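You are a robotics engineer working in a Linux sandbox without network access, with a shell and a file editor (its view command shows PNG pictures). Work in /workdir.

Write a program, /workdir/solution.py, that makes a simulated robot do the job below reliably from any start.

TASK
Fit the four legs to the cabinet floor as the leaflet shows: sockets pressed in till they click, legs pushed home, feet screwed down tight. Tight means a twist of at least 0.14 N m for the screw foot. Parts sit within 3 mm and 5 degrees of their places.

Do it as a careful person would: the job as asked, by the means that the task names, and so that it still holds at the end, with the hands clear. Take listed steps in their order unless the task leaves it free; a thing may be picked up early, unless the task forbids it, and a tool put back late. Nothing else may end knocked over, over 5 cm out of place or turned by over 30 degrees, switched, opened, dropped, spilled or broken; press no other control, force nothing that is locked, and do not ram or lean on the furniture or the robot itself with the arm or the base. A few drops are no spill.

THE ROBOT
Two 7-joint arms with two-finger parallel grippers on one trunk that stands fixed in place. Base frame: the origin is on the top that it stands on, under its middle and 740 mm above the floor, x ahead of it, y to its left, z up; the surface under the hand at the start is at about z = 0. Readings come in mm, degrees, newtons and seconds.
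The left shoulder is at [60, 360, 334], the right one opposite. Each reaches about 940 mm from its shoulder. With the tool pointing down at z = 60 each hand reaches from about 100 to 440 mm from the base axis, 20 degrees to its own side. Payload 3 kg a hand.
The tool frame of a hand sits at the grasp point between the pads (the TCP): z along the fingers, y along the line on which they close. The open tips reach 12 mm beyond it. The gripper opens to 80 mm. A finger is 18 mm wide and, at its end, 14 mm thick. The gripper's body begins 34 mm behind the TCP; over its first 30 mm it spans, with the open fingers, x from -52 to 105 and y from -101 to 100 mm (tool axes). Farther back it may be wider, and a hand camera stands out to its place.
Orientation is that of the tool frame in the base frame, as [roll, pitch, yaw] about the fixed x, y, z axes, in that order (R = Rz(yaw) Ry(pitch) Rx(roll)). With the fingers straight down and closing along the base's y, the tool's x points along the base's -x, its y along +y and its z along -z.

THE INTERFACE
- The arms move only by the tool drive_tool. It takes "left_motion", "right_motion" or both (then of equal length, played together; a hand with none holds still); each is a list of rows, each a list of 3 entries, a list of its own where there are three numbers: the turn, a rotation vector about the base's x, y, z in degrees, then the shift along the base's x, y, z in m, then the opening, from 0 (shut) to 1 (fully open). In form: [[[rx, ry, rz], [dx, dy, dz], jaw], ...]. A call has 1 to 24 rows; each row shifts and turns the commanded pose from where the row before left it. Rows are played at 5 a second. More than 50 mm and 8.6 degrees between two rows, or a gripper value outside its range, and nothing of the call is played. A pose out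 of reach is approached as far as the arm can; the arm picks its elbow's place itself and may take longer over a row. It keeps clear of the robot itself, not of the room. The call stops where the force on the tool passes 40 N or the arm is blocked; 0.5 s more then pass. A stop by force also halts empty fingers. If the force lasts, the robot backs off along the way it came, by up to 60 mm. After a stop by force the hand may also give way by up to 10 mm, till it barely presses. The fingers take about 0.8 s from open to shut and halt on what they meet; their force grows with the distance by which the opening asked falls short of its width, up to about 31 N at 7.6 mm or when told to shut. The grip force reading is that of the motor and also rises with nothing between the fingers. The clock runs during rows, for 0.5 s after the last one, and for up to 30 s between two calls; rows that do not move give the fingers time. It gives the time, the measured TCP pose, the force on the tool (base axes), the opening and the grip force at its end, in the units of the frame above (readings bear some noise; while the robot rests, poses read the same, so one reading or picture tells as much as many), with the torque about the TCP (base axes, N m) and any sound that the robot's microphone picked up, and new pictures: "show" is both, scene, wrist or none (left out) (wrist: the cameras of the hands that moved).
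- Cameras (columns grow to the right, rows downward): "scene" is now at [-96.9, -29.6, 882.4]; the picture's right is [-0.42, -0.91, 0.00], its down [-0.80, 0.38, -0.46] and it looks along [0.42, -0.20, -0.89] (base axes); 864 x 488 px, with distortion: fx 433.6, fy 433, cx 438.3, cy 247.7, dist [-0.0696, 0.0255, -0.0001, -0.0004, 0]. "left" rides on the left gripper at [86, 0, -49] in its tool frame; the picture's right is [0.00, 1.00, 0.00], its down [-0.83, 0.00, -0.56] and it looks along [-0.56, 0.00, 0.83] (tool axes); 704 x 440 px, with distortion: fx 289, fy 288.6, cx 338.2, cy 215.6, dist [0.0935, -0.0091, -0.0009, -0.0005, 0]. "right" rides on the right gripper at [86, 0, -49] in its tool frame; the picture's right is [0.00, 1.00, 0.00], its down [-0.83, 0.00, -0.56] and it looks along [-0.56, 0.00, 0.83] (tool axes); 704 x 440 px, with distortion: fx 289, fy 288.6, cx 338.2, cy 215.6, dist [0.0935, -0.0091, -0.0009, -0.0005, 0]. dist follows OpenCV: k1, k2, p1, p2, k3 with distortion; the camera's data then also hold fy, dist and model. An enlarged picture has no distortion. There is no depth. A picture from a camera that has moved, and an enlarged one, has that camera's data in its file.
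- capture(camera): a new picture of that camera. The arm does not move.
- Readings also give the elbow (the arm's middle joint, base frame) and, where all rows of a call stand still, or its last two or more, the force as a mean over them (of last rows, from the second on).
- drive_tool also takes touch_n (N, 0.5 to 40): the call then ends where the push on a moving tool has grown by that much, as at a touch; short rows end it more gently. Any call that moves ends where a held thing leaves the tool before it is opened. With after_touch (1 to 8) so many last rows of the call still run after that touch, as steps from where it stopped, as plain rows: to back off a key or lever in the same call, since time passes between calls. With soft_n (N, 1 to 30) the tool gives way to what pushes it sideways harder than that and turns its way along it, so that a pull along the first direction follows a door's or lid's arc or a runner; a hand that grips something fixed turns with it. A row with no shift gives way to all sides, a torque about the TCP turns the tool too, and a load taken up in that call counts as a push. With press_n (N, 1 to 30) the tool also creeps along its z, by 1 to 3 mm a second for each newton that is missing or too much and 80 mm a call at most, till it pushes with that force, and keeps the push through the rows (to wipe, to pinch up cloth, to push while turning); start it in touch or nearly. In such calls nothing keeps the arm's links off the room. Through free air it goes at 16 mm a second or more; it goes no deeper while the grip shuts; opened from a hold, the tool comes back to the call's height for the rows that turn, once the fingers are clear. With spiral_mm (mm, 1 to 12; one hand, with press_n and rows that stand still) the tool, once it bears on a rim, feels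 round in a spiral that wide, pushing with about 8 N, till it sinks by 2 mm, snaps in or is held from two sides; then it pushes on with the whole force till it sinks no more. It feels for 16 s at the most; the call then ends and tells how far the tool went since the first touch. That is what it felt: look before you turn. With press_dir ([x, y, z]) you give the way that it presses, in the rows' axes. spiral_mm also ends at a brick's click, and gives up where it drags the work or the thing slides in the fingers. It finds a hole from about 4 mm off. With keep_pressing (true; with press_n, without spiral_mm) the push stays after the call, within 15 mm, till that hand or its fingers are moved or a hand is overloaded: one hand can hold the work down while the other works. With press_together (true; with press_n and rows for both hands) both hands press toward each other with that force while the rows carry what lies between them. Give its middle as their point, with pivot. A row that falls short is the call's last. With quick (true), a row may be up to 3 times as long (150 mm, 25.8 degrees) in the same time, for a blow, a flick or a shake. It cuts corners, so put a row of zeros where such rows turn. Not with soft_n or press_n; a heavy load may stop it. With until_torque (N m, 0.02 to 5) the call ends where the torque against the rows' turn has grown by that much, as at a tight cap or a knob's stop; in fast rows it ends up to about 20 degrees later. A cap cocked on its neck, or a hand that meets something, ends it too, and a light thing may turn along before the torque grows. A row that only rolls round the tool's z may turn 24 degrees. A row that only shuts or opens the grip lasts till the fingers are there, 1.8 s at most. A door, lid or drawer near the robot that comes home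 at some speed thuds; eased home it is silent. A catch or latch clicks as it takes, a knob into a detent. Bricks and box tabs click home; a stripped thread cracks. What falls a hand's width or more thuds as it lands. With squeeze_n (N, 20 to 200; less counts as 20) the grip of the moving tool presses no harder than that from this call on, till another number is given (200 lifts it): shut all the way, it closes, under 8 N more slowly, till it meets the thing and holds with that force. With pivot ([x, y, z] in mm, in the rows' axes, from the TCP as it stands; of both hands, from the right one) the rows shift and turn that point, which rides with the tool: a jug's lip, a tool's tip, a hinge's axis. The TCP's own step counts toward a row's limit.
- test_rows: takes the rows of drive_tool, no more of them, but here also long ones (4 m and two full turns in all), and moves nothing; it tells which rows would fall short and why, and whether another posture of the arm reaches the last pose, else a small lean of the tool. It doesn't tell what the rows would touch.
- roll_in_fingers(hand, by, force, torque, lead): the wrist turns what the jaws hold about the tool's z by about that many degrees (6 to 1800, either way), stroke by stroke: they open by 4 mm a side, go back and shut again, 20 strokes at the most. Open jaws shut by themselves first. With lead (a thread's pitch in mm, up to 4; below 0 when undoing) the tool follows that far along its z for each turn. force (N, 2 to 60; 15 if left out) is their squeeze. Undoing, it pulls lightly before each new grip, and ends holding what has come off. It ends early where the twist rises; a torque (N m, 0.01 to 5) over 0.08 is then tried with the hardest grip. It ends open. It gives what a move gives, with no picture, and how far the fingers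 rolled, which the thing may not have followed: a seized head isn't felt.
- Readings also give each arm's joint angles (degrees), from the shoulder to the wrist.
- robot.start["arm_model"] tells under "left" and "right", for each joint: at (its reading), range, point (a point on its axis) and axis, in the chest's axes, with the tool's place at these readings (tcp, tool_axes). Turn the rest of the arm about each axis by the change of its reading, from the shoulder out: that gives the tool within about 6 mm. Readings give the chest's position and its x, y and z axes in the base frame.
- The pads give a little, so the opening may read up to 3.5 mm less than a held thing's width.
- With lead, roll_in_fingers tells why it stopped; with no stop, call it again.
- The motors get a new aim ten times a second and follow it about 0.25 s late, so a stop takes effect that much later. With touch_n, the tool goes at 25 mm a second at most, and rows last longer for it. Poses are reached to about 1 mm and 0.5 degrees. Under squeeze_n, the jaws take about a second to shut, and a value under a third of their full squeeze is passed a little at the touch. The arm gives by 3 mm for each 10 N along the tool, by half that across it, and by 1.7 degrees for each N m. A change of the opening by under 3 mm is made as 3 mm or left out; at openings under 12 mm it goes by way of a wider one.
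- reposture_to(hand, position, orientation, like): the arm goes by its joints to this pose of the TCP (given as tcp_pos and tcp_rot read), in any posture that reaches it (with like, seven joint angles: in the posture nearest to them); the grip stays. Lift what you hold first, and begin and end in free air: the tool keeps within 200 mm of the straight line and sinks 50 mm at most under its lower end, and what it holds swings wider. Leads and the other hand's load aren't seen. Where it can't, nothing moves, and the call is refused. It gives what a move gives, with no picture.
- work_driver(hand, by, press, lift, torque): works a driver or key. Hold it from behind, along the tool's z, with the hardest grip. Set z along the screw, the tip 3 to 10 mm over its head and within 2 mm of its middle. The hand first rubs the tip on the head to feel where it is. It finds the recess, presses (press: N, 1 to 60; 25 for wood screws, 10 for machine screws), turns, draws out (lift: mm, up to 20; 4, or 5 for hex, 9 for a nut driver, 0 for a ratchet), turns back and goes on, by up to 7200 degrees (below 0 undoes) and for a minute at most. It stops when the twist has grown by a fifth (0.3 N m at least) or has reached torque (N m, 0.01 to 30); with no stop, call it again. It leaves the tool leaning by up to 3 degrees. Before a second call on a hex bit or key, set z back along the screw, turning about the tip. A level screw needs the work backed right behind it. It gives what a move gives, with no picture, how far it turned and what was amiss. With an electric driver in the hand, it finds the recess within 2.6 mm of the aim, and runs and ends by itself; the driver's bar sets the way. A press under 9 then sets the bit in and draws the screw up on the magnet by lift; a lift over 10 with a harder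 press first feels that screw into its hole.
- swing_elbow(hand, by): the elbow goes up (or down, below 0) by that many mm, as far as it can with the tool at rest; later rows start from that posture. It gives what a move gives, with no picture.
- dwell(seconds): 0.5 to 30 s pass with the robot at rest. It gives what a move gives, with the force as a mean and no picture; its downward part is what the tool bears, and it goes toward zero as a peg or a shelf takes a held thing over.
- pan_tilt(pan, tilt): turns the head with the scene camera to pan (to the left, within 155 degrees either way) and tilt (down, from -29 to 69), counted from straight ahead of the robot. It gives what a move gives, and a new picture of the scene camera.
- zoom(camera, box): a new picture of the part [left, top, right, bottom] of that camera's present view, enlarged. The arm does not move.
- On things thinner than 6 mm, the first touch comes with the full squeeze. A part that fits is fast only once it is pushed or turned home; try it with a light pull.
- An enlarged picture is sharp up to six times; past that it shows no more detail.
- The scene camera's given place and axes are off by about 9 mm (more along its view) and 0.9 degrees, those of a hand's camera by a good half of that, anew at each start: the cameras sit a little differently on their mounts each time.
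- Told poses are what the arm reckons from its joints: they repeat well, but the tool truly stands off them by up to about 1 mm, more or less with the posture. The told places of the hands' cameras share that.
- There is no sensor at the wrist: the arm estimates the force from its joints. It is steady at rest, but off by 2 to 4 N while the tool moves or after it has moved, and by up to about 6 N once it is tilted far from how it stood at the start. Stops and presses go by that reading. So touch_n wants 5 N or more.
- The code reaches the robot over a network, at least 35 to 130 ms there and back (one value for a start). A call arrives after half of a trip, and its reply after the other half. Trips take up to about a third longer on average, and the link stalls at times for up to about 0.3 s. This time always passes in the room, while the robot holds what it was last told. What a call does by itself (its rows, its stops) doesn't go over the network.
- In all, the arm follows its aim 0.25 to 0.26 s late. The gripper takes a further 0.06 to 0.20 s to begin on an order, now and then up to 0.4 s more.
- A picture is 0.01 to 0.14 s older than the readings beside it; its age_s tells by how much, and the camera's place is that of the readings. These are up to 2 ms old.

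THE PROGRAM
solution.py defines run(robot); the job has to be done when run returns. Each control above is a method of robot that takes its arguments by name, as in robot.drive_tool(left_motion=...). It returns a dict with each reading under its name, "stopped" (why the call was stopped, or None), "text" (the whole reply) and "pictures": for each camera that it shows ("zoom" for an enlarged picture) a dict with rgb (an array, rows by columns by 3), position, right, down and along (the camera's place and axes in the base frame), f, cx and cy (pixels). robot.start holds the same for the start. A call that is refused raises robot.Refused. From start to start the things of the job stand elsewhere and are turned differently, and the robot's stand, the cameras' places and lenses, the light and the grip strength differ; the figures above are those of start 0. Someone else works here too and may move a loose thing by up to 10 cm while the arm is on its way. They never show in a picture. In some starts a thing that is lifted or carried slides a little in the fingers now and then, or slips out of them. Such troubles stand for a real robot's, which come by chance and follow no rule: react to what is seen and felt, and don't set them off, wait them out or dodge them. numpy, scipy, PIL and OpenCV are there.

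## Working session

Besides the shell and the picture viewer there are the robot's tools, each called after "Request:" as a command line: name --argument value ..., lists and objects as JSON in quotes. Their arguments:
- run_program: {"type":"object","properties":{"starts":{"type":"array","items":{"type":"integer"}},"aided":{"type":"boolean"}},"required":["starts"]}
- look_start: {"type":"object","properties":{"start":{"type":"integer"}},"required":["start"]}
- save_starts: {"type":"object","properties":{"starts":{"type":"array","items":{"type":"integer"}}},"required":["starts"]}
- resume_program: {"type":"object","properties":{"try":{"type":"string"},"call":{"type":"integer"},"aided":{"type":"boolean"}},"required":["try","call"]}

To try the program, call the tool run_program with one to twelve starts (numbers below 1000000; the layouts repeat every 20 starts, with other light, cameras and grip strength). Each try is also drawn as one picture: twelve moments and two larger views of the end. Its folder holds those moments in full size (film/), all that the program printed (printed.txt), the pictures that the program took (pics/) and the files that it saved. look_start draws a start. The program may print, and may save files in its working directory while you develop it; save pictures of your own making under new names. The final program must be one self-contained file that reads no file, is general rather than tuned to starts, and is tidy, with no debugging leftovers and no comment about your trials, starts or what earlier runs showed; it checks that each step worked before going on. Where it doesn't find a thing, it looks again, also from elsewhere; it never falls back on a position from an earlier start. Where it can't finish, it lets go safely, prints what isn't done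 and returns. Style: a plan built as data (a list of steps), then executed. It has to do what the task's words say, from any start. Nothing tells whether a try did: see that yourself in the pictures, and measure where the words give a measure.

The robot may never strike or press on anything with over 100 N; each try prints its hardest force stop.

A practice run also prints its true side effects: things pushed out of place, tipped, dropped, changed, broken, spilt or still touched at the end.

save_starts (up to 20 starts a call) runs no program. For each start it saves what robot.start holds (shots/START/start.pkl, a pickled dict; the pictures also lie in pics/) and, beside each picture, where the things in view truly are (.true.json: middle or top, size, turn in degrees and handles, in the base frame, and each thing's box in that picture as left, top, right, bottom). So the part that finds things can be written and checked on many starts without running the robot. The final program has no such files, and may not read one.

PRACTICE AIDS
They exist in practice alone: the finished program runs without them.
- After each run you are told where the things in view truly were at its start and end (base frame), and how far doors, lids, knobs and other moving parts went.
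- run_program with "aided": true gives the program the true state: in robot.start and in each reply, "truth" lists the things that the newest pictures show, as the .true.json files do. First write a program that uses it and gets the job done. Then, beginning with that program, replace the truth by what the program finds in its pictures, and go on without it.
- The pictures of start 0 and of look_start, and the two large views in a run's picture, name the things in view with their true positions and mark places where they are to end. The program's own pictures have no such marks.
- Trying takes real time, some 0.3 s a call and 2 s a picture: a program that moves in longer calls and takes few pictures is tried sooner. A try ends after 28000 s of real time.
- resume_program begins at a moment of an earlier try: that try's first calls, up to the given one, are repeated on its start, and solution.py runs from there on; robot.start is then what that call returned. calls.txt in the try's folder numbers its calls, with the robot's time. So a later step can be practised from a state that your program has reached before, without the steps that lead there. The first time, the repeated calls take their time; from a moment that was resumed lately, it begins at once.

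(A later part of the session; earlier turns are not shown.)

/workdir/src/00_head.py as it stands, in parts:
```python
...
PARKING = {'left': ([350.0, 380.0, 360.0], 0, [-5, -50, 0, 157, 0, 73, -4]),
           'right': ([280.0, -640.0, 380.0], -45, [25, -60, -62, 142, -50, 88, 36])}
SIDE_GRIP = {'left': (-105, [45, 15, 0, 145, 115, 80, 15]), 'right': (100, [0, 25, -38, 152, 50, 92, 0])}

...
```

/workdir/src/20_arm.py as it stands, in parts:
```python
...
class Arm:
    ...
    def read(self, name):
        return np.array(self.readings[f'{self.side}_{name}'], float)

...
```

```bash
cd /workdir && cat src/20_arm.py && cat src/30_job.py && cat dev/hook.py dev/build.sh
```

```text
# ---------------------------------------------------------------- moving

def tool_turn(yaw, tilt=0.0):
    """Fingers down with the camera toward yaw + 180; a positive tilt lifts the camera's side."""
    return Rot.from_euler('ZYX', [yaw, tilt, 0], degrees=True) * Rot.from_euler('y', 180, degrees=True)


def tip_depth(turn):
    """How far the lowest corner of the fingertips lies under the TCP."""
    axes = turn.as_matrix()
    return -TIP_REACH * axes[2, 2] + FINGER_HALF_WIDTH * abs(axes[2, 0])


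class Arm:
    """One arm and its camera; `readings` holds the newest readings of both arms."""

    def __init__(self, robot, side, readings):
        self.robot, self.side, self.readings = robot, side, readings
        self.sign = 1 if side == 'left' else -1
        self.shoulder = robot.start['chest position'] + np.array(robot.start['arm_model'][side]['point'][1])
        self.mount = np.zeros(6)
        self.jaw = 1.0
        self.overdrive = np.zeros(3)
        self.parked = False

    def read(self, name):
        return np.array(self.readings[f'{self.side}_{name}'], float)

    @property
    def pos(self):
        return self.read('tcp_pos')

    @property
    def turn(self):
        return Rot.from_euler('xyz', self.read('tcp_rot'), degrees=True)

    def call(self, control, **arguments):
        reply = getattr(self.robot, control)(**arguments)
        self.readings.update(reply)
        return reply

    def row(self, turn=(0, 0, 0), shift=(0, 0, 0)):
        return [[float(a) for a in turn], [float(a) / 1000 for a in shift], self.jaw]

    def drive(self, rows, **options):
        for first in range(0, len(rows), 24):
            reply = self.call('drive_tool', **{f'{self.side}_motion': rows[first:first + 24]}, **options)
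            if reply['stopped']:
                break
        return reply

    def rows_to(self, pos, turn=None, step=45.0):
        shift = pos - self.pos - self.overdrive
        self.overdrive = np.zeros(3)
        swing = np.zeros(3) if turn is None else (turn * self.turn.inv()).as_rotvec(degrees=True)
        count = int(np.ceil(max(np.linalg.norm(shift) / step, np.linalg.norm(swing) / 8.4, 1)))
        return [self.row(swing / count, shift / count)] * count

    def move(self, pos, turn=None, step=45.0, within=8.0):
        """Go straight to a pose at `step` mm a row, and correct till the TCP is `within` so many mm of it."""
        for _ in range(3):
            reply = self.drive(self.rows_to(pos, turn, step) + [self.row()])
            if reply['stopped']:
                raise Failed(f"the {self.side} arm was stopped: {reply['stopped']}")
            if np.linalg.norm(self.pos - pos) < within:
                return
        if np.linalg.norm(self.pos - pos) > 8.0:
            raise Failed(f'the {self.side} arm does not reach {np.round(pos)}')

    def rise(self, height):
        if self.pos[2] < height - 5:
            self.move(np.array([*self.pos[:2], height]), step=35.0)

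    def touch_down(self, height):
        """Sink to that height, or till something is felt."""
        rows = self.rows_to(np.array([*self.pos[:2], height]), step=3.0)
        return bool(self.drive(rows, touch_n=6)['stopped'])

    def press(self, force, rows, **options):
        self.overdrive = -PRESS_GIVE * force * UP
        return self.drive(rows, press_n=force, press_dir=[0, 0, -1], **options)

    def set_jaws(self, opening):
        self.jaw = opening / 80
        self.drive([self.row()])

    def grips(self, part):
        return -3.5 < self.read('width') - part.width < 2.0

    def reposture(self, pos, turn, like):
        try:
            self.call('reposture_to', hand=self.side, position=[float(a) for a in pos], like=[float(a) for a in like],
                      orientation=[float(a) for a in turn.as_euler('xyz', degrees=True)])
        except self.robot.Refused as refusal:
            raise Failed(f'the {self.side} arm finds no way to {np.round(pos)}: {refusal}')
        self.overdrive, self.parked = np.zeros(3), False

    def enter(self, pos, turn):
        """Go by the joints to a pose over the work, in the plain elbow-up posture."""
        roll = (turn * tool_turn(self.bearing(pos)).inv()).as_euler('ZYX', degrees=True)[0]
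        self.reposture(pos, turn, [-self.sign * self.bearing(pos), 0, 0, 135, 0, 45, self.sign * roll])

    def park(self):
        if not self.parked:
            pos, yaw, like = PARKING[self.side]
            self.reposture(np.array(pos), tool_turn(yaw), like)
            self.parked = True

    def bearing(self, point):
        return np.degrees(np.arctan2(*(point - self.shoulder)[1::-1]))

    def stance(self, target, offset=np.zeros(3), tilt=0, roll=0):
        """The tilt nearest to `tilt`, and the pose, in which the arm has `target` at `offset` in the tool's axes."""
        for lean in sorted(range(-30, 41, 2), key=lambda a: abs(a - tilt)):
            plain = tool_turn(self.bearing(target), lean)
            turn = plain * Rot.from_euler('z', roll, degrees=True)
            pos = target - turn.apply(offset)
            if WRIST_REACH[0] < np.linalg.norm(pos + plain.apply(WRIST) - self.shoulder) < WRIST_REACH[1]:
                return lean, pos, turn
        raise Failed(f'the {self.side} arm cannot reach {np.round(target)}')

    def viewpoint(self, target, distance, tilt=0, roll=0):
        """A pose from which the camera has `target` in its middle."""
        return self.stance(target, CAMERA_PLACE + distance * CAMERA_AXIS, tilt, roll)[1:]

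    def look(self):
        return View(self.robot.capture(camera=self.side)['pictures'][self.side], self.mount)


# ---------------------------------------------------------------- the work

Hold = namedtuple('Hold', 'part top axis tilt origin')   # top and axis are in the tool's axes


class Job:
    """The steps of the plan, and what has been found out so far."""

    def __init__(self, robot):
        self.robot = robot
        readings = dict(robot.start)
        self.arms = {side: Arm(robot, side, readings) for side in ('left', 'right')}
        self.holes = {}
        self.stock = {}
        self.held = None

    def other(self, arm):
        return self.arms['right' if arm.side == 'left' else 'left']

    def level(self, height):
        return np.mean([hole[2] for hole in self.holes.values()]) + height

    def top_at(self, corner, part):
        return self.holes[corner] + part.fitted * UP

    def clear(self, arm):
        if not arm.parked:
            arm.rise(self.level(175))
            arm.park()

    def take_turn(self, side):
        arm = self.arms[side]
        self.clear(self.other(arm))
        return arm

    def travel(self, arm, pos, turn):
        """Bring an empty hand over the parts' heads to a pose."""
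        high = self.level(175)
        arm.rise(high)
        arm.enter(np.array([*pos[:2], max(pos[2], high)]), turn)
        if pos[2] < high:
            arm.move(pos, turn)

    # ------------------------------------------------------------ finding things

    def clear_view(self):
        for arm in self.arms.values():
            arm.rise(PARKING[arm.side][0][2])
            arm.park()

    def find_floor(self):
        pan, tilt = self.robot.start['head pan, tilt']
        for more_pan, more_tilt in ((0, 0), (-25, -10), (30, -10), (0, -30)):
            reply = self.robot.pan_tilt(pan=pan + more_pan, tilt=tilt + more_tilt) if more_tilt else \
                self.robot.capture(camera='scene')
            view = View(reply['pictures']['scene'])
            middle = view.eye + view.axes[:, 2] * (FLOOR_THICKNESS - view.eye[2]) / view.axes[2, 2]
            self.holes = hole_pattern(search(view, HOLE, middle, 500, least=0.7, most=60), 8.0)
            if self.holes:
                return
        raise Failed('the cabinet floor is not in sight')

    def feel_floor(self, arm):
        """Touch the floor's middle with shut fingers, for its height."""
        middle = np.mean(list(self.holes.values()), 0)
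        arm.jaw = 0.0
        arm.move(*arm.stance(middle + (TIP_REACH + 12) * UP)[1:])
        if not arm.touch_down(middle[2]):
            raise Failed('the cabinet floor is not felt where it was seen')
        height = arm.pos[2] - tip_depth(arm.turn)
        self.holes = {name: np.array([*hole[:2], height]) for name, hole in self.holes.items()}
        arm.jaw = 1.0

    def calibrate(self, side, first, second):
        """Find how the hand's camera sits, from views of the holes with the hand turned several ways."""
        arm = self.take_turn(side)
        middle = np.mean(list(self.holes.values()), 0)
        self.travel(arm, *arm.viewpoint(middle, 330, tilt=20))
        views = [arm.look()]
        self.holes = hole_pattern(search(views[0], HOLE, middle, 200), 8.0) or self.holes
        self.feel_floor(arm)
        for corner, roll in ((first, -80), (first, 0), (second, 0), (second, 100), (first, 100)):
            arm.move(*arm.viewpoint(self.holes[corner], 180, roll=roll * arm.sign))
            views.append(arm.look())
        sightings = []
        for view in views:
            view.remount(np.zeros(6))
            for name, hole in self.holes.items():
                if unit(view.eye - hole)[2] > 0.53:
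                    sightings += [(view, name, view.project(top)) for top in search(view, HOLE, hole, 25, 0.8)[:1]]
        mount, holes, scatter = solve_mount(sightings, self.holes)
        LOG('mount', side, mount, scatter, len(sightings), holes)
        if len({id(view) for view, _, _ in sightings}) < 5 or scatter > 1.0:
            raise Failed(f'the {side} camera does not see the holes well')
        arm.mount, self.holes = mount, holes

    def survey(self, arm, part):
        """Look over the tray at this arm's end of the floor, and from elsewhere, till a loose part of that kind is seen."""
        across = unit(self.holes['far left'] - self.holes['near left'])
        along = arm.sign * np.cross(UP, across)
        middle = np.mean(list(self.holes.values()), 0)
        for out, ahead in ((300, 0), (300, 70), (380, -30), (200, 0)):
            spot = middle + out * along + ahead * across
            self.travel(arm, *arm.viewpoint(spot, 310, tilt=20))
            view = arm.look()
            for kind in (SOCKET, LEG, FOOT):
                self.stock[arm.side, kind.name] = search(view, kind, spot + kind.stored * UP, 190)
            LOG('stock', self.stock)
            if self.stock[arm.side, part.name]:
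                return
        raise Failed(f'no loose {part.name} is in sight')

    def sight(self, arm, part, near, reach=12, least=0.62):
        view = arm.look()
        seen = fit(view, part.shape, near, 3.0)
        LOG('sight', part.name, near, seen.top, seen.share)
        tops = [seen.top] if seen.share > 0.8 else search(view, part, near, reach, least)
        return view, tops[0] if tops else None

    # ------------------------------------------------------------ fitting the parts

    def pick(self, arm, part):
        if not self.stock.get((arm.side, part.name)):
            self.survey(arm, part)
        stock = self.stock[arm.side, part.name]
        stock.sort(key=lambda top: -np.linalg.norm(top - arm.shoulder))
        near = stock.pop()
        tilt, _, turn = arm.stance(near + (TIP_REACH - part.grip) * UP)
        self.travel(arm, near - turn.apply(CAMERA_PLACE + 160 * CAMERA_AXIS), turn)
        _, top = self.sight(arm, part, near, reach=40)
        if top is None:
            stock.clear()
            raise Failed(f'the {part.name} is no longer where it was')
        arm.jaw = (part.width + 24) / 80
        pos = top + (tip_depth(turn) - part.grip) * UP
        if tilt:
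            arm.move(pos + 30 * UP, turn)
        arm.move(pos, turn, step=22.0, within=1.5)
        arm.set_jaws(0)
        back = arm.turn.inv()
        self.held = Hold(part, back.apply(top - arm.pos) * [1, 0, 1], unit(back.apply(UP) * [1, 0, 1]), tilt, top)
        LOG('held', self.held)
        if arm.grips(part):
            arm.rise(self.level(part.carried))
        if not arm.grips(part):
            self.held = None
            stock.clear()
            raise Failed(f'the {part.name} is not in the fingers')

    def insert(self, arm, corner):
        part, tilt = self.held.part, self.held.tilt
        below = BENEATH[part.name]
        seat = self.top_at(corner, below)
        turn = tool_turn(arm.bearing(seat), tilt)
        pointing = turn.apply(UP)
        arm.move(seat + pointing * (part.carried - below.fitted) / pointing[2], turn)
        view, mouth = self.sight(arm, below, seat)
        HELD(arm, view, self.held)
        if not arm.grips(part):
            self.held = None
            raise Failed(f'the {part.name} slipped out of the fingers')
        if mouth is None:
            raise Failed(f'the {corner} {below.name} is not seen')
        self.holes[corner] = mouth - below.fitted * UP
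        tip = turn.apply(self.held.top - part.length * self.held.axis)
        meeting = mouth - tip
        arm.move(meeting + 5 * UP, turn, step=30.0, within=0.7)
        arm.touch_down(meeting[2] - part.entry - 8)
        LOG('touch', part.name, corner, 'depth', meeting[2] - arm.pos[2], 'off', arm.pos - meeting)
        if meeting[2] - arm.pos[2] < part.entry - 1.5:
            arm.press(max(part.push, 10), [arm.row()] * 3, spiral_mm=4)
            LOG('spiral', meeting[2] - arm.pos[2], arm.pos - meeting)
        if part.push:
            arm.press(part.push, [arm.row()] * 5)
        LOG('pressed', meeting[2] - arm.pos[2], arm.pos - meeting)
        arm.set_jaws(part.width + 14)
        self.held = None

    def height_over_seat(self, arm, part, corner):
        """Look at a fitted part: how far its top is over where it has to end, or None if it is not there."""
        top = self.top_at(corner, part)
        pos, turn = arm.viewpoint(top, 170)
        arm.rise(top[2] + 45)
        arm.move(pos, turn)
        view = arm.look()
        seen = max((fit(view, part.shape, top + rise * UP, 3.0, free=np.eye(3)) for rise in (0, 6, 12)), key=lambda s: s.share)
        LOG('height', part.name, corner, seen.top - top, seen.share)
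        return seen.top[2] - top[2]

    def fit_part(self, side, part, corner):
        arm = self.take_turn(side)
        self.pick(arm, part)
        self.insert(arm, corner)
        if part is not FOOT:
            self.height_over_seat(arm, part, corner)

    # ------------------------------------------------------------ screwing

    def run_down(self, side, corner):
        """Spin a foot down its thread in long strokes, pressing so that the leg does not turn along."""
        arm = self.take_turn(side)
        seated = self.top_at(corner, FOOT) + (TIP_REACH - FOOT.grip) * UP
        left = THREAD_LENGTH
        start = arm.bearing(seated) + 132 - 48 * arm.sign
        arm.jaw = (FOOT.width + 14) / 80
        arm.move(seated + left * UP, tool_turn(arm.bearing(seated)), within=1.5)
        yaw = arm.bearing(seated)
        for _ in range(int(np.ceil(left / THREAD_PITCH * 360 / 264 + 0.3))):
            count = int(np.ceil((start - yaw) / 24 - 1e-6))
            arm.jaw = (FOOT.width + 14) / 80
            pos = seated + left * UP
            arm.drive([arm.row()] + arm.rows_to(pos) + [arm.row(turn=UP * (start - yaw) / count)] * count)
            if np.linalg.norm(arm.pos - pos) > 1.5:
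                arm.move(pos)
            arm.jaw = 0.0
            arm.press(15, [arm.row()] * 2 + [arm.row(turn=-24 * UP)] * 11)
            if not arm.grips(FOOT):
                raise Failed(f'the {corner} foot is not in the fingers')
            yaw = start - 264
            left = max(0.0, left - THREAD_PITCH * 264 / 360)
        arm.set_jaws(FOOT.width + 14)
        count = int(np.ceil((arm.bearing(seated) - yaw) / 24))
        arm.drive(arm.rows_to(seated + 35 * UP) + [arm.row(turn=UP * (arm.bearing(seated) - yaw) / count)] * count)
        self.height_over_seat(arm, FOOT, corner)

    def tighten(self, side, corner):
        """One hand holds the leg from the side while the other twists the foot tight from above."""
        holder = self.arms[side]
        screwer = self.other(holder)
        heading, like = SIDE_GRIP[side]
        level_turn = tool_turn(heading + 180, 84)
        ahead = unit(level_turn.apply(UP) * [1, 1, 0])
        top = self.top_at(corner, FOOT)
        waist = self.holes[corner] + 57 * UP
        self.clear(screwer)
        holder.rise(self.level(175))
        holder.reposture(waist - 65 * ahead + 120 * UP, level_turn, like)
        holder.jaw = (LEG.width + 20) / 80
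        holder.move(waist - 55 * ahead + 15 * UP, level_turn, step=30.0)
        _, seen = self.sight(holder, FOOT, top, least=0.5)
        if seen is not None:
            waist = waist + seen - top
        holder.move(waist - 30 * ahead, level_turn, step=15.0, within=1.0)
        holder.move(waist - ahead, level_turn, step=10.0, within=1.5)
        holder.set_jaws(0)
        if not holder.grips(LEG):
            raise Failed(f'the {corner} leg is not in the fingers')

        turn = tool_turn(heading + 180 + 17.5 + 27.5 * holder.sign, -20)
        pointing = turn.apply(UP)
        screwer.enter(top - 110 * pointing, turn)
        _, seen = self.sight(screwer, FOOT, top, least=0.5)
        pos = (top if seen is None else seen) + UP
        screwer.jaw = (FOOT.width + 16) / 80
        screwer.move(pos - 30 * pointing, turn)
        for _ in range(8):
            screwer.move(pos, turn, step=15.0, within=1.2)

            def twist():
                return (screwer.read('torque')[2] - holder.read('torque')[2]) / 2

            screwer.set_jaws(0)
            rest = twist()
            if not screwer.grips(FOOT):
                raise Failed(f'the {corner} foot is not in the fingers')
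            for _ in range(10):
                screwer.drive([screwer.row(turn=-3.5 * UP)])
                LOG('twist', twist() - rest)
                if twist() - rest > AIMED_TWIST:
                    break
            loaded = twist()
            screwer.set_jaws(FOOT.width + 16)
            LOG('released', loaded - rest, loaded - twist())
            if loaded - rest > AIMED_TWIST and loaded - twist() > 1.4 * TIGHT:
                break
        else:
            raise Failed(f'the {corner} foot does not get tight')
        screwer.move(pos - 100 * pointing)
        holder.set_jaws(LEG.width + 20)
        holder.move(waist - 55 * ahead, step=20.0)

    def finish(self):
        for arm in self.arms.values():
            self.clear(arm)


def make_plan():
    reach = {'left': ('near left', 'near right'), 'right': ('far left', 'far right')}
    plan = [('clear_view',), ('find_floor',)]
    plan += [('calibrate', side, *reach[side]) for side in ('right', 'left')]
    for part, sides in ((SOCKET, ('left', 'right')), (LEG, ('right', 'left')), (FOOT, ('left', 'right'))):
        for side in sides:
            for corner in reach[side]:
                plan.append(('fit_part', side, part, corner))
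                if part is FOOT:
                    plan.append(('run_down', side, corner))
    plan += [('tighten', corner.split()[1], corner) for corner in CORNERS]
    return plan + [('finish',)]


def run(robot):
    job = Job(robot)
    for action, *arguments in make_plan():
        LOG('STEP', action, *[getattr(a, 'name', a) for a in arguments])
        getattr(job, action)(*arguments)


# ================= dev hooks
np.set_printoptions(suppress=True, precision=1, linewidth=250)
_LOG = None; _R = None
def LOG(*a):
    print('#', *[round(float(x), 2) if isinstance(x, (float, np.floating)) else x for x in a], file=_LOG, flush=True)
def HELD(arm, view, hold):
    LOG('HELD', hold.part.name, 'expected centre', arm.pos + arm.turn.apply(hold.top - hold.axis * hold.part.length / 2))
    import pickle
    with open('held.pkl', 'ab') as f: pickle.dump(dict(n=_R.n, side=arm.side, mount=arm.mount, pos=arm.pos, R=arm.turn.as_matrix(), part=hold.part.name, top=hold.top, axis=hold.axis, truth=_R.truth), f)
class _Robot:
    def __init__(s, robot): s.r = robot; s.start = robot.start; s.Refused = robot.Refused; s.n = 0; s.last = robot.start; s.truth = []
    def __getattr__(s, name):
        def f(**k):
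            s.n += 1
            try: r = getattr(s.r, name)(**k)
            except s.Refused as e:
                print(s.n, name, 'REFUSED', e, file=_LOG, flush=True); raise
            h = k.get('hand') or ('left' if 'left_motion' in k else 'right' if 'right_motion' in k else k.get('camera'))
            ex = [l for l in r.get('text', '').split('\n') if not l.startswith(('left_', 'right_', 't:', 'chest', 'head pan', 'left joints allow', 'right joints allow', 'taken'))]
            if name == 'capture':
                s.truth = [t for t in r.get('truth', []) if t['name'] in ('cabinet leg', 'leg socket', 'screw foot')]
                p = np.array(s.last[h + '_tcp_pos']) if h != 'scene' else np.zeros(3)
                T = sorted(s.truth, key=lambda t: np.hypot(*(np.array(t['centre']) - p)[:2]))[:3]
                print(s.n, 'capture', h, *[f"{t['name'].split()[-1]} {t['centre']} y{t.get('yaw')} t{t.get('tilt')};" for t in T if np.hypot(*(np.array(t['centre']) - p)[:2]) < 85], file=_LOG, flush=True)
            elif h in ('left', 'right') and h + '_tcp_pos' in r:
                s.last = r
                o = {a: b for a, b in k.items() if a in ('touch_n', 'press_n', 'spiral_mm')}
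                print(s.n, name[:5], h[0].upper(), len(k.get(h + '_motion', [])), o or '', 't', r['t'], r[h + '_tcp_pos'], r[h + '_tcp_rot'], 'F', r[h + '_force'], 'Tz', r[h + '_torque'][2], 'w', r[h + '_width'], 'q', np.round(r[h + '_joint angles']).astype(int), *[e[:150] for e in ex], file=_LOG, flush=True)
            else: print(s.n, name, file=_LOG, flush=True)
            return r
        return f
_run = run
def run(robot):
    global _LOG, _R
    _LOG = open('log.txt', 'w'); _R = _Robot(robot)
    _run(_R)
#!/bin/bash
cd /workdir; cat src/00_head.py src/10_vision.py src/20_arm.py src/30_job.py dev/hook.py $1 > solution.py; python3 -m py_compile solution.py && wc -l solution.py
```

```bash
cd /workdir && python3 - <<'E'
import re
p='src/00_head.py'; s=open(p).read()
s=s.replace("[25, -60, -62, 142, -50, 88, 36]","[25, -73, -51, 141, -49, 99, 40]")
s=s.replace("SIDE_GRIP = {'left': (-105, [45, 15, 0, 145, 115, 80, 15]), 'right': (100, [0, 25, -38, 152, 50, 92, 0])}","SIDE_GRIP = {'left': (-105, [41, 8, -5, 148, 106, 79, 22]), 'right': (100, [0, 14, -43, 145, 41, 109, 8])}")
open(p,'w').write(s)
E
dev/build.sh
```

```text
683 solution.py
```

Request:
run_program --starts '[0,1,2,4]' --aided true

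```text
start 0: the program crashed; ended at 80 s after 58 calls; force stops 1, the hardest at 40 N; side effects: none; picture: runs/015_start0/film.png
truly, at the start (base frame, mm): cabinet leg middle [426.0, 124.0, 62.0], turned -90.0 degrees; cabinet leg middle [426.0, 29.0, 62.0], turned -90.0 degrees; cabinet leg middle [426.0, -481.0, 62.0], turned -90.0 degrees; cabinet leg middle [426.0, -576.0, 62.0], turned -90.0 degrees; leg socket middle [216.0, 124.0, 44.0], turned -90.0 degrees; screw foot middle [321.0, 124.0, 35.0], turned -90.0 degrees; leg socket middle [216.0, 29.0, 44.0], turned -90.0 degrees; screw foot middle [321.0, 29.0, 35.0], turned -90.0 degrees; screw foot middle [321.0, -481.0, 35.0], turned -90.0 degrees; leg socket middle [216.0, -576.0, 44.0], turned -90.0 degrees; screw foot middle [321.0, -576.0, 35.0], turned -90.0 degrees; carton leaflet middle [626.0, -55.0, 133.0], turned 90.0 degrees; legs leaflet middle [589.0, -570.0, 133.0], turned -90.0 degrees; cabinet floor middle [321.0, -226.0, 22.0], turned -90.0 degrees; legs kit board middle [321.0, -226.0, 18.0], turned -90.0 degrees
truly, at the end (base frame, mm): cabinet leg middle [426.0, 124.0, 62.0], turned -90.0 degrees; cabinet leg middle [426.0, 29.0, 62.0], turned -90.0 degrees; cabinet leg middle [426.0, -481.0, 62.0], turned -90.0 degrees; cabinet leg middle [426.0, -576.0, 62.0], turned -90.0 degrees; leg socket middle [251.0, -96.0, 43.0], turned -101.0 degrees; screw foot middle [321.0, 124.0, 35.0], turned -90.0 degrees; leg socket middle [216.0, 29.0, 44.0], turned -90.0 degrees; screw foot middle [321.0, 29.0, 35.0], turned -90.0 degrees; leg socket middle [216.0, -481.0, 44.0], turned -90.0 degrees; screw foot middle [321.0, -481.0, 35.0], turned -90.0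 degrees; leg socket middle [216.0, -576.0, 44.0], turned -90.0 degrees; screw foot middle [321.0, -576.0, 35.0], turned -90.0 degrees; carton leaflet middle [626.0, -55.0, 133.0], turned 90.0 degrees; cabinet floor middle [321.0, -226.0, 22.0], turned -90.0 degrees; legs kit board middle [321.0, -226.0, 18.0], turned -90.0 degrees; legs leaflet middle [589.0, -570.0, 133.0], turned -90.0 degrees
Traceback (most recent call last):
  File "solution.py", line 683, in run
    _run(_R)
    ~~~~^^^^
  File "solution.py", line 645, in run
    getattr(job, action)(*arguments)
    ~~~~~~~~~~~~~~~~~~~~^^^^^^^^^^^^
  File "solution.py", line 532, in fit_part
    self.pick(arm, part)
    ~~~~~~~~~^^^^^^^^^^^
  File "solution.py", line 473, in pick
    raise Failed(f'the {part.name} is no longer where it was')
<run_path>.Failed: the socket is no longer where it was

start 1: the program crashed; ended at 248 s after 167 calls; force stops 0; side effects: legs leg2 is still touched; picture: runs/015_start1/film.png
truly, at the start (base frame, mm): cabinet leg middle [476.0, 124.0, 62.0], turned -90.0 degrees; cabinet leg middle [476.0, 29.0, 62.0], turned -90.0 degrees; cabinet leg middle [476.0, -481.0, 62.0], turned -90.0 degrees; cabinet leg middle [476.0, -576.0, 62.0], turned -90.0 degrees; leg socket middle [266.0, 124.0, 44.0], turned -90.0 degrees; screw foot middle [371.0, 124.0, 35.0], turned -90.0 degrees; leg socket middle [266.0, 29.0, 44.0], turned -90.0 degrees; screw foot middle [371.0, 29.0, 35.0], turned -90.0 degrees; leg socket middle [266.0, -481.0, 44.0], turned -90.0 degrees; screw foot middle [371.0, -481.0, 35.0], turned -90.0 degrees; leg socket middle [266.0, -576.0, 44.0], turned -90.0 degrees; screw foot middle [371.0, -576.0, 35.0], turned -90.0 degrees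; carton leaflet middle [676.0, -55.0, 133.0], turned 90.0 degrees; legs leaflet middle [649.0, -567.0, 133.0], turned -88.0 degrees; cabinet floor middle [371.0, -226.0, 22.0], turned -90.0 degrees; legs kit board middle [371.0, -226.0, 18.0], turned -90.0 degrees
truly, at the end (base frame, mm): cabinet leg middle [303.0, -97.0, 78.0], turned -116.0 degrees; cabinet leg middle [301.0, -355.0, 164.0], turned -123.0 degrees; cabinet leg middle [444.0, -94.0, 76.0], turned -36.0 degrees; cabinet leg middle [441.0, -357.0, 75.0], turned -62.0 degrees; leg socket middle [303.0, -96.0, 42.0], turned -99.0 degrees; leg socket middle [441.0, -356.0, 39.0], turned -104.0 degrees; screw foot middle [371.0, 29.0, 35.0], turned -90.0 degrees; leg socket middle [443.0, -96.0, 40.0], turned -20.0 degrees; screw foot middle [371.0, -481.0, 35.0], turned -90.0 degrees; leg socket middle [266.0, -576.0, 44.0], turned -90.0 degrees; screw foot middle [371.0, -576.0, 35.0], turned -90.0 degrees; cabinet floor middle [372.0, -226.0, 22.0], turned -90.0 degrees; legs kit board middle [371.0, -226.0, 18.0], turned -90.0 degrees; legs leaflet middle [649.0, -567.0, 133.0], turned -88.0 degrees
truly, parts that move: parts carton back top flap turns from 90 (shut) to 0 (open) degrees: 0 at the start, 0 to 0 on the way, 0 at the end
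Traceback (most recent call last):
  File "solution.py", line 683, in run
    _run(_R)
    ~~~~^^^^
  File "solution.py", line 645, in run
    getattr(job, action)(*arguments)
    ~~~~~~~~~~~~~~~~~~~~^^^^^^^^^^^^
  File "solution.py", line 533, in fit_part
    self.insert(arm, corner)
    ~~~~~~~~~~~^^^^^^^^^^^^^
  File "solution.py", line 503, in insert
    raise Failed(f'the {corner} {below.name} is not seen')
<run_path>.Failed: the near right socket is not seen

start 2: the program crashed; ended at 86 s after 58 calls; force stops 1, the hardest at 40 N; side effects: none; picture: runs/015_start2/film.png
truly, at the start (base frame, mm): cabinet leg middle [426.0, 124.0, 62.0], turned -90.0 degrees; cabinet leg middle [426.0, 29.0, 62.0], turned -90.0 degrees; cabinet leg middle [426.0, -481.0, 62.0], turned -90.0 degrees; cabinet leg middle [426.0, -576.0, 62.0], turned -90.0 degrees; leg socket middle [216.0, 124.0, 44.0], turned -90.0 degrees; screw foot middle [321.0, 124.0, 35.0], turned -90.0 degrees; leg socket middle [216.0, 29.0, 44.0], turned -90.0 degrees; screw foot middle [321.0, 29.0, 35.0], turned -90.0 degrees; screw foot middle [321.0, -481.0, 35.0], turned -90.0 degrees; leg socket middle [216.0, -576.0, 44.0], turned -90.0 degrees; screw foot middle [321.0, -576.0, 35.0], turned -90.0 degrees; carton leaflet middle [626.0, -55.0, 133.0], turned 90.0 degrees; legs leaflet middle [597.0, -532.0, 133.0], turned -91.0 degrees; cabinet floor middle [321.0, -226.0, 22.0], turned -90.0 degrees; legs kit board middle [321.0, -226.0, 18.0], turned -90.0 degrees; parts carton back top flap middle [836.0, 30.0, 12.0], turned to 0.0 degrees (shut 90.0, open 0.0)
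truly, at the end (base frame, mm): cabinet leg middle [426.0, 124.0, 62.0], turned -90.0 degrees; cabinet leg middle [426.0, 29.0, 62.0], turned -90.0 degrees; cabinet leg middle [426.0, -481.0, 62.0], turned -90.0 degrees; cabinet leg middle [426.0, -576.0, 62.0], turned -90.0 degrees; leg socket middle [251.0, -96.0, 40.0], turned -101.0 degrees; screw foot middle [321.0, 124.0, 35.0], turned -90.0 degrees; leg socket middle [216.0, 29.0, 44.0], turned -90.0 degrees; screw foot middle [321.0, 29.0, 35.0], turned -90.0 degrees; leg socket middle [216.0, -481.0, 44.0], turned -90.0 degrees; screw foot middle [321.0, -481.0, 35.0], turned -90.0 degrees; leg socket middle [216.0, -576.0, 44.0], turned -90.0 degrees; screw foot middle [321.0, -576.0, 35.0], turned -90.0 degrees; carton leaflet middle [626.0, -55.0, 133.0], turned 90.0 degrees; cabinet floor middle [321.0, -226.0, 22.0], turned -90.0 degrees; legs kit board middle [321.0, -226.0, 18.0], turned -90.0 degrees; legs leaflet middle [597.0, -532.0, 133.0], turned -91.0 degrees
truly, parts that move: parts carton back top flap turns from 90 (shut) to 0 (open) degrees: 0 at the start, 0 to 0 on the way, 0 at the end; parts carton front top flap turns from 90 (shut) to 0 (open) degrees: 0 at the start, 0 to 0 on the way, 0 at the end
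Traceback (most recent call last):
  File "solution.py", line 683, in run
    _run(_R)
    ~~~~^^^^
  File "solution.py", line 645, in run
    getattr(job, action)(*arguments)
    ~~~~~~~~~~~~~~~~~~~~^^^^^^^^^^^^
  File "solution.py", line 532, in fit_part
    self.pick(arm, part)
    ~~~~~~~~~^^^^^^^^^^^
  File "solution.py", line 473, in pick
    raise Failed(f'the {part.name} is no longer where it was')
<run_path>.Failed: the socket is no longer where it was

start 4: the program crashed; ended at 232 s after 167 calls; force stops 0; side effects: legs leg2 is still touched; picture: runs/015_start4/film.png
truly, at the start (base frame, mm): cabinet leg middle [476.0, 124.0, 62.0], turned -90.0 degrees; cabinet leg middle [476.0, 29.0, 62.0], turned -90.0 degrees; cabinet leg middle [476.0, -481.0, 62.0], turned -90.0 degrees; cabinet leg middle [476.0, -576.0, 62.0], turned -90.0 degrees; leg socket middle [266.0, 124.0, 44.0], turned -90.0 degrees; screw foot middle [371.0, 124.0, 35.0], turned -90.0 degrees; leg socket middle [266.0, 29.0, 44.0], turned -90.0 degrees; screw foot middle [371.0, 29.0, 35.0], turned -90.0 degrees; leg socket middle [266.0, -481.0, 44.0], turned -90.0 degrees; screw foot middle [371.0, -481.0, 35.0], turned -90.0 degrees; leg socket middle [266.0, -576.0, 44.0], turned -90.0 degrees; screw foot middle [371.0, -576.0, 35.0], turned -90.0 degrees; carton leaflet middle [676.0, -55.0, 133.0], turned 90.0 degrees; cabinet floor middle [371.0, -226.0, 22.0], turned -90.0 degrees; legs kit board middle [371.0, -226.0, 18.0], turned -90.0 degrees; legs leaflet middle [657.0, -557.0, 133.0], turned -88.0 degrees
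truly, at the end (base frame, mm): cabinet leg middle [302.0, -95.0, 75.0], turned -121.0 degrees; cabinet leg middle [301.0, -355.0, 165.0], turned -123.0 degrees; cabinet leg middle [441.0, -96.0, 75.0], turned -39.0 degrees; cabinet leg middle [440.0, -356.0, 75.0], turned -62.0 degrees; leg socket middle [301.0, -96.0, 39.0], turned -103.0 degrees; leg socket middle [439.0, -356.0, 39.0], turned -104.0 degrees; screw foot middle [371.0, 29.0, 35.0], turned -90.0 degrees; leg socket middle [440.0, -96.0, 39.0], turned -25.0 degrees; screw foot middle [371.0, -481.0, 35.0], turned -90.0 degrees; leg socket middle [266.0, -576.0, 44.0], turned -90.0 degrees; screw foot middle [371.0, -576.0, 35.0], turned -90.0 degrees; cabinet floor middle [370.0, -226.0, 22.0], turned -90.0 degrees; legs kit board middle [371.0, -226.0, 18.0], turned -90.0 degrees; legs leaflet middle [657.0, -557.0, 133.0], turned -88.0 degrees
truly, parts that move: parts carton back top flap turns from 90 (shut) to 0 (open) degrees: 0 at the start, 0 to 0 on the way, 0 at the end
Traceback (most recent call last):
  File "solution.py", line 683, in run
    _run(_R)
    ~~~~^^^^
  File "solution.py", line 645, in run
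    getattr(job, action)(*arguments)
    ~~~~~~~~~~~~~~~~~~~~^^^^^^^^^^^^
  File "solution.py", line 533, in fit_part
    self.insert(arm, corner)
    ~~~~~~~~~~~^^^^^^^^^^^^^
  File "solution.py", line 503, in insert
    raise Failed(f'the {corner} {below.name} is not seen')
<run_path>.Failed: the near right socket is not seen
```

```bash
cd /workdir && cut -c1-260 runs/015_start0/log.txt
```

```text
# STEP clear_view
1 drive L 4  t 1.4 [478.7, -80.4, 360.1] [-180.0, 0.0, -179.9] F [-0.9, -0.3, -1.2] Tz 0.04 w 79.9 q [ 43   9   4 102  -1  68  47]
2 repos L 0  t 3.8 [350.2, 380.3, 359.7] [179.8, 0.1, -180.0] F [1.2, -0.8, 0.8] Tz 0.02 w 79.9 q [ -4 -50   0 157   0  73  -4]
3 drive R 5  t 5.4 [370.1, -490.0, 380.0] [179.9, 0.0, -179.9] F [-1.5, 0.7, 1.4] Tz -0.06 w 79.9 q [-27 -40   3 148   2  72 -25]
4 repos R 0  t 7.7 [280.7, -640.2, 379.9] [180.0, 0.1, 134.9] F [-0.8, -0.3, 2.3] Tz 0.0 w 79.9 q [ 22 -69 -51 141 -47  95  38]
# STEP find_floor
5 capture scene
# STEP calibrate right far left far right
6 repos R 0  t 10.5 [309.8, -216.3, 275.4] [180.0, -20.0, -150.2] F [-0.4, -0.6, 1.2] Tz -0.18 w 79.9 q [ 29 -30   1 154   0  76   0]
7 capture right
8 drive R 6  t 12.5 [320.6, -229.3, 55.3] [179.9, -3.9, -153.1] F [-1.3, 1.0, 3.0] Tz -0.08 w 0.0 q [ 27   4   0 171   0   9  -1]
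9 drive R 9 {'touch_n': 6} t 14.2 [320.8, -228.6, 43.6] [-180.0, -3.9, -153.2] F [-1.3, 0.4, 6.6] Tz 0.01 w 0.0 q [ 27   7   0 171   1   6   0] stops so far: 1, the hardest at 40 N stopped in row 6 (right hand): the force on the tool passed its limit at 40 N (
10 drive R 10  t 16.7 [378.1, -87.7, 130.7] [180.0, 0.1, 138.7] F [-1.8, -1.0, 2.3] Tz -0.12 w 79.6 q [ 38   1   2 153   0  26  82] stops so far: 1, the hardest at 40 N
11 capture right
12 drive R 11  t 19.5 [378.2, -107.3, 130.9] [-179.9, 0.1, -141.6] F [-2.0, 0.4, 3.0] Tz -0.04 w 79.6 q [ 36   0   3 155   0  25   0] stops so far: 1, the hardest at 40 N
13 capture right
14 drive R 7  t 21.5 [376.1, -357.9, 130.9] [179.7, -0.3, -179.7] F [-0.3, 0.4, 2.3] Tz -0.14 w 79.6 q [ 13 -14 -16 171  -9  23   6] stops so far: 1, the hardest at 40 N
15 capture right
16 drive R 13  t 24.7 [395.5, -371.8, 130.9] [-179.8, -0.1, -79.6] F [-1.3, 0.5, 3.0] Tz -0.02 w 79.6 q [ 28 -12 -34 168 -18  24 -90] stops so far: 1, the hardest at 40 N
17 capture right
18 drive R 7  t 26.8 [400.9, -108.1, 130.4] [180.0, -0.1, -41.5] F [-1.8, 0.3, 3.1] Tz -0.1 w 79.6 q [  54    2  -17  152    1   26 -103] stops so far: 1, the hardest at 40 N
19 capture right
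# mount right [-0.1  2.4  0.   0.2  0.3  0.4] 0.28 11 {'near left': array([250.6, -95.7,  31. ]), 'far left': array([390.1, -95.9,  31. ]), 'near right': array([ 250.5, -355.7,   31. ]), 'far right': array([ 390.7, -355.6,   31. ])}
# STEP calibrate left near left near right
20 drive R 4  t 28.3 [401.2, -108.3, 206.6] [-179.9, 0.0, -41.6] F [0.8, -1.1, 1.0] Tz -0.05 w 79.6 q [ 52 -10 -16 150  -4  39 -99] stops so far: 1, the hardest at 40 N
21 repos R 0  t 32.3 [280.2, -639.9, 380.0] [179.9, 0.0, 135.0] F [-0.9, 1.5, 3.4] Tz 0.01 w 79.6 q [ 22 -69 -51 141 -47  95  38] stops so far: 1, the hardest at 40 N
22 repos L 0  t 35.3 [313.4, -210.0, 275.0] [179.8, -19.9, 114.0] F [0.2, 0.7, 2.5] Tz 0.08 w 79.9 q [67 29 -2 84  0 87  0] stops so far: 1, the hardest at 40 N
23 capture left
24 drive L 6  t 37.2 [322.4, -227.1, 55.8] [-179.9, -0.3, 114.0] F [-0.2, 0.2, 0.3] Tz 0.0 w 0.0 q [ 67  39  -1 105   2  36  -1] stops so far: 1, the hardest at 40 N
25 drive L 9 {'touch_n': 6} t 39.1 [322.1, -226.8, 42.7] [-179.9, -0.3, 114.0] F [-1.5, 0.7, 1.8] Tz 0.06 w 0.0 q [ 67  41  -1 104   2  35  -1] stops so far: 1, the hardest at 40 N stopped in row 7 (left hand): the force on the tool changed by as much as was a
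26 drive L 11  t 41.9 [235.0, -98.7, 130.7] [-179.8, -0.2, -167.3] F [0.2, -0.9, -0.9] Tz 0.1 w 79.9 q [ 87  11 -17 139   7  30  77] stops so far: 1, the hardest at 40 N
27 capture left
28 drive L 11  t 44.7 [244.1, -82.0, 130.1] [180.0, 0.3, 112.6] F [-0.7, -0.5, -0.1] Tz 0.04 w 79.9 q [ 74   9  -6 142   2  29  -2] stops so far: 1, the hardest at 40 N
29 capture left
30 drive L 7  t 47.2 [247.6, -343.7, 130.8] [179.7, -0.2, 105.0] F [-1.0, 0.9, 0.2] Tz -0.02 w 79.9 q [72 45  5 81 -4 54  2] stops so far: 1, the hardest at 40 N
31 capture left
32 drive L 13  t 50.4 [266.7, -358.6, 130.8] [-180.0, 0.1, 4.6] F [-0.1, 0.0, 0.4] Tz -0.02 w 79.9 q [ 58  52  23  73 -21  59 -92] stops so far: 1, the hardest at 40 N
33 capture left
34 drive L 7  t 52.4 [264.9, -92.6, 129.9] [180.0, 0.1, 12.7] F [0.7, -0.7, 0.1] Tz 0.06 w 79.9 q [ 36  13  29 138 -12  31 -93] stops so far: 1, the hardest at 40 N
35 capture left
# mount left [-0.3  1.2  4.5  0.3 -0.   0.3] 0.35 11 {'near left': array([251.4, -96.7,  30.7]), 'far left': array([391.5, -96.7,  30.7]), 'near right': array([ 251.6, -356.3,   30.7]), 'far right': array([ 391.2, -356.3,   30.7])}
# STEP fit_part left socket near left
36 drive L 4  t 54.1 [264.4, -92.5, 205.9] [180.0, 0.1, 12.7] F [0.0, -0.8, -0.9] Tz 0.08 w 79.9 q [  33    2   32  137   -2   41 -100] stops so far: 1, the hardest at 40 N
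37 repos L 0  t 57.1 [313.3, 82.6, 254.9] [-179.7, -20.0, 132.5] F [-1.1, -0.1, 1.4] Tz -0.1 w 79.9 q [ 45 -12   2 142   1  70  -1] stops so far: 1, the hardest at 40 N
38 capture left foot [321.0, 124.0, 35.0] y-90.0 t0; foot [321.0, 29.0, 35.0] y-90.0 t0;
# stock {('left', 'socket'): [array([216.1, 123.2,  61.7]), array([216.3,  28.5,  61.7]), array([322.5, 123.2,  61.7])], ('left', 'leg'): [array([426.2,  28.2,  98.7]), array([426.2, 123.3,  98.7])], ('left', 'foot'): [array([320.9, 123.4,  50.7]), array([321.
39 repos L 0  t 59.1 [220.2, 116.9, 206.0] [-179.8, -8.1, 123.5] F [0.3, 0.0, 1.2] Tz -0.01 w 79.9 q [ 39 -32  20 167  14  52 -10] stops so far: 1, the hardest at 40 N
40 drive L 3  t 60.3 [220.3, 117.0, 144.2] [179.9, -7.7, 123.4] F [-0.8, 0.4, 1.4] Tz 0.11 w 79.9 q [ 37 -20  23 170  13  37  -9] stops so far: 1, the hardest at 40 N
41 capture left socket [216.0, 124.0, 44.0] y-90.0 t0;
# sight socket [216.1 123.2  61.7] [215.7 123.3  61.7] 0.98
42 drive L 3  t 61.5 [216.1, 123.0, 86.1] [179.9, -8.3, 123.2] F [0.7, -0.1, 0.8] Tz 0.19 w 64.1 q [ 33  -6  26 171   7  22  -5] stops so far: 1, the hardest at 40 N
43 drive L 3  t 62.6 [215.4, 123.2, 56.5] [-180.0, -7.8, 123.2] F [-0.1, 0.6, 2.2] Tz 0.05 w 64.1 q [ 30   3  24 170  -7  14   4] stops so far: 1, the hardest at 40 N
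44 drive L 1  t 64.3 [215.4, 123.3, 56.6] [179.9, -7.7, 123.2] F [-0.4, 0.6, 2.3] Tz 0.03 w 39.2 q [ 30   3  24 171  -7  14   4] stops so far: 1, the hardest at 40 N
# held Hold(part=Part(name='socket', shape=[[(26.5, -26), (26.5, -21), (20, 0)]], spot=(25, -16), width=40, length=37, grip=18.5, stored=31, fitted=26, carried=120, entry=3, push=20), top=array([ 0.5,  0. , -5. ]), axis=array([ 0.1,  0. , -1. ]), tilt=8, origi
45 drive L 4  t 65.7 [214.6, 123.2, 150.4] [-180.0, -7.8, 123.1] F [-1.1, 0.6, -1.2] Tz 0.01 w 39.2 q [ 36 -23  25 171  16  39 -11] stops so far: 1, the hardest at 40 N
46 drive L 7  t 67.6 [258.2, -111.8, 150.6] [-179.7, -8.1, 113.1] F [-1.3, 0.9, 1.3] Tz 0.02 w 39.2 q [ 35  16  32 129 -11  46   8] stops so far: 1, the hardest at 40 N
47 capture left socket [258.0, -111.0, 138.0] y-100.0 t1;
# sight hole [251.4 -96.7  30.7] [251.  -96.7  30.7] 1.0
# HELD socket expected centre [ 258.2 -111.9  137.2]
48 drive L 4  t 69.0 [251.0, -96.7, 67.4] [179.9, -8.0, 112.6] F [-0.1, 0.1, 0.6] Tz 0.08 w 39.2 q [ 39  25  27 132 -20  36  14] stops so far: 1, the hardest at 40 N
49 drive L 6 {'touch_n': 6} t 70.6 [251.2, -96.6, 59.0] [179.9, -8.0, 112.7] F [-1.2, 0.6, 1.9] Tz 0.22 w 39.2 q [ 39  26  26 131 -21  35  15] stops so far: 1, the hardest at 40 N stopped in row 5 (left hand): the force on the tool changed by as much as was as
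# touch socket near left depth 3.6 off [ 0.2  0.1 -3.6]
50 drive L 5 {'press_n': 20} t 72.2 [251.7, -97.2, 55.2] [179.8, -8.1, 112.6] F [-2.7, 5.6, 17.4] Tz 0.26 w 39.2 q [ 40  27  26 131 -22  35  15] stops so far: 1, the hardest at 40 N
# pressed 7.4 [ 0.7 -0.5 -7.4]
51 drive L 1  t 73.6 [251.6, -97.1, 55.2] [179.9, -8.0, 112.6] F [-1.2, 0.6, 1.7] Tz 0.21 w 54.4 q [ 40  27  26 131 -22  34  15] stops so far: 1, the hardest at 40 N
52 drive L 3  t 74.7 [251.3, -96.9, 103.3] [179.9, -7.9, 112.7] F [-1.1, 0.9, 0.1] Tz -0.11 w 54.4 q [ 37  20  30 132 -16  39  11] stops so far: 1, the hardest at 40 N
53 drive L 3  t 75.9 [247.2, -87.5, 148.0] [179.8, -0.2, 112.6] F [-0.8, -1.6, -0.8] Tz -0.06 w 54.4 q [ 33   9  33 140 -10  33   7] stops so far: 1, the hardest at 40 N
54 capture left socket [251.0, -96.0, 43.0] y-101.0 t2;
# height socket near left [ 0.3 -0.4  4.6] 0.96
# STEP fit_part left socket near right
55 drive L 3  t 77.1 [247.3, -87.3, 205.8] [179.9, -0.2, 112.6] F [0.7, -0.5, -0.8] Tz -0.05 w 54.4 q [ 32   0  35 139   0  41   0] stops so far: 1, the hardest at 40 N
56 repos L 0  t 78.6 [319.5, 126.5, 205.3] [-179.6, 0.2, 138.0] F [-0.4, -0.8, 0.5] Tz 0.0 w 54.4 q [ 20 -24  24 163  16  40 -12] stops so far: 1, the hardest at 40 N
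57 drive L 3  t 79.8 [318.6, 124.9, 145.4] [179.5, -0.1, 138.0] F [0.2, 0.5, 0.1] Tz 0.14 w 54.4 q [ 17 -13  28 165  12  27  -8] stops so far: 1, the hardest at 40 N
58 capture left foot [321.0, 124.0, 35.0] y-90.0 t0;
# sight socket [322.5 123.2  61.7] [325.4 121.4  61.7] 0.42
```

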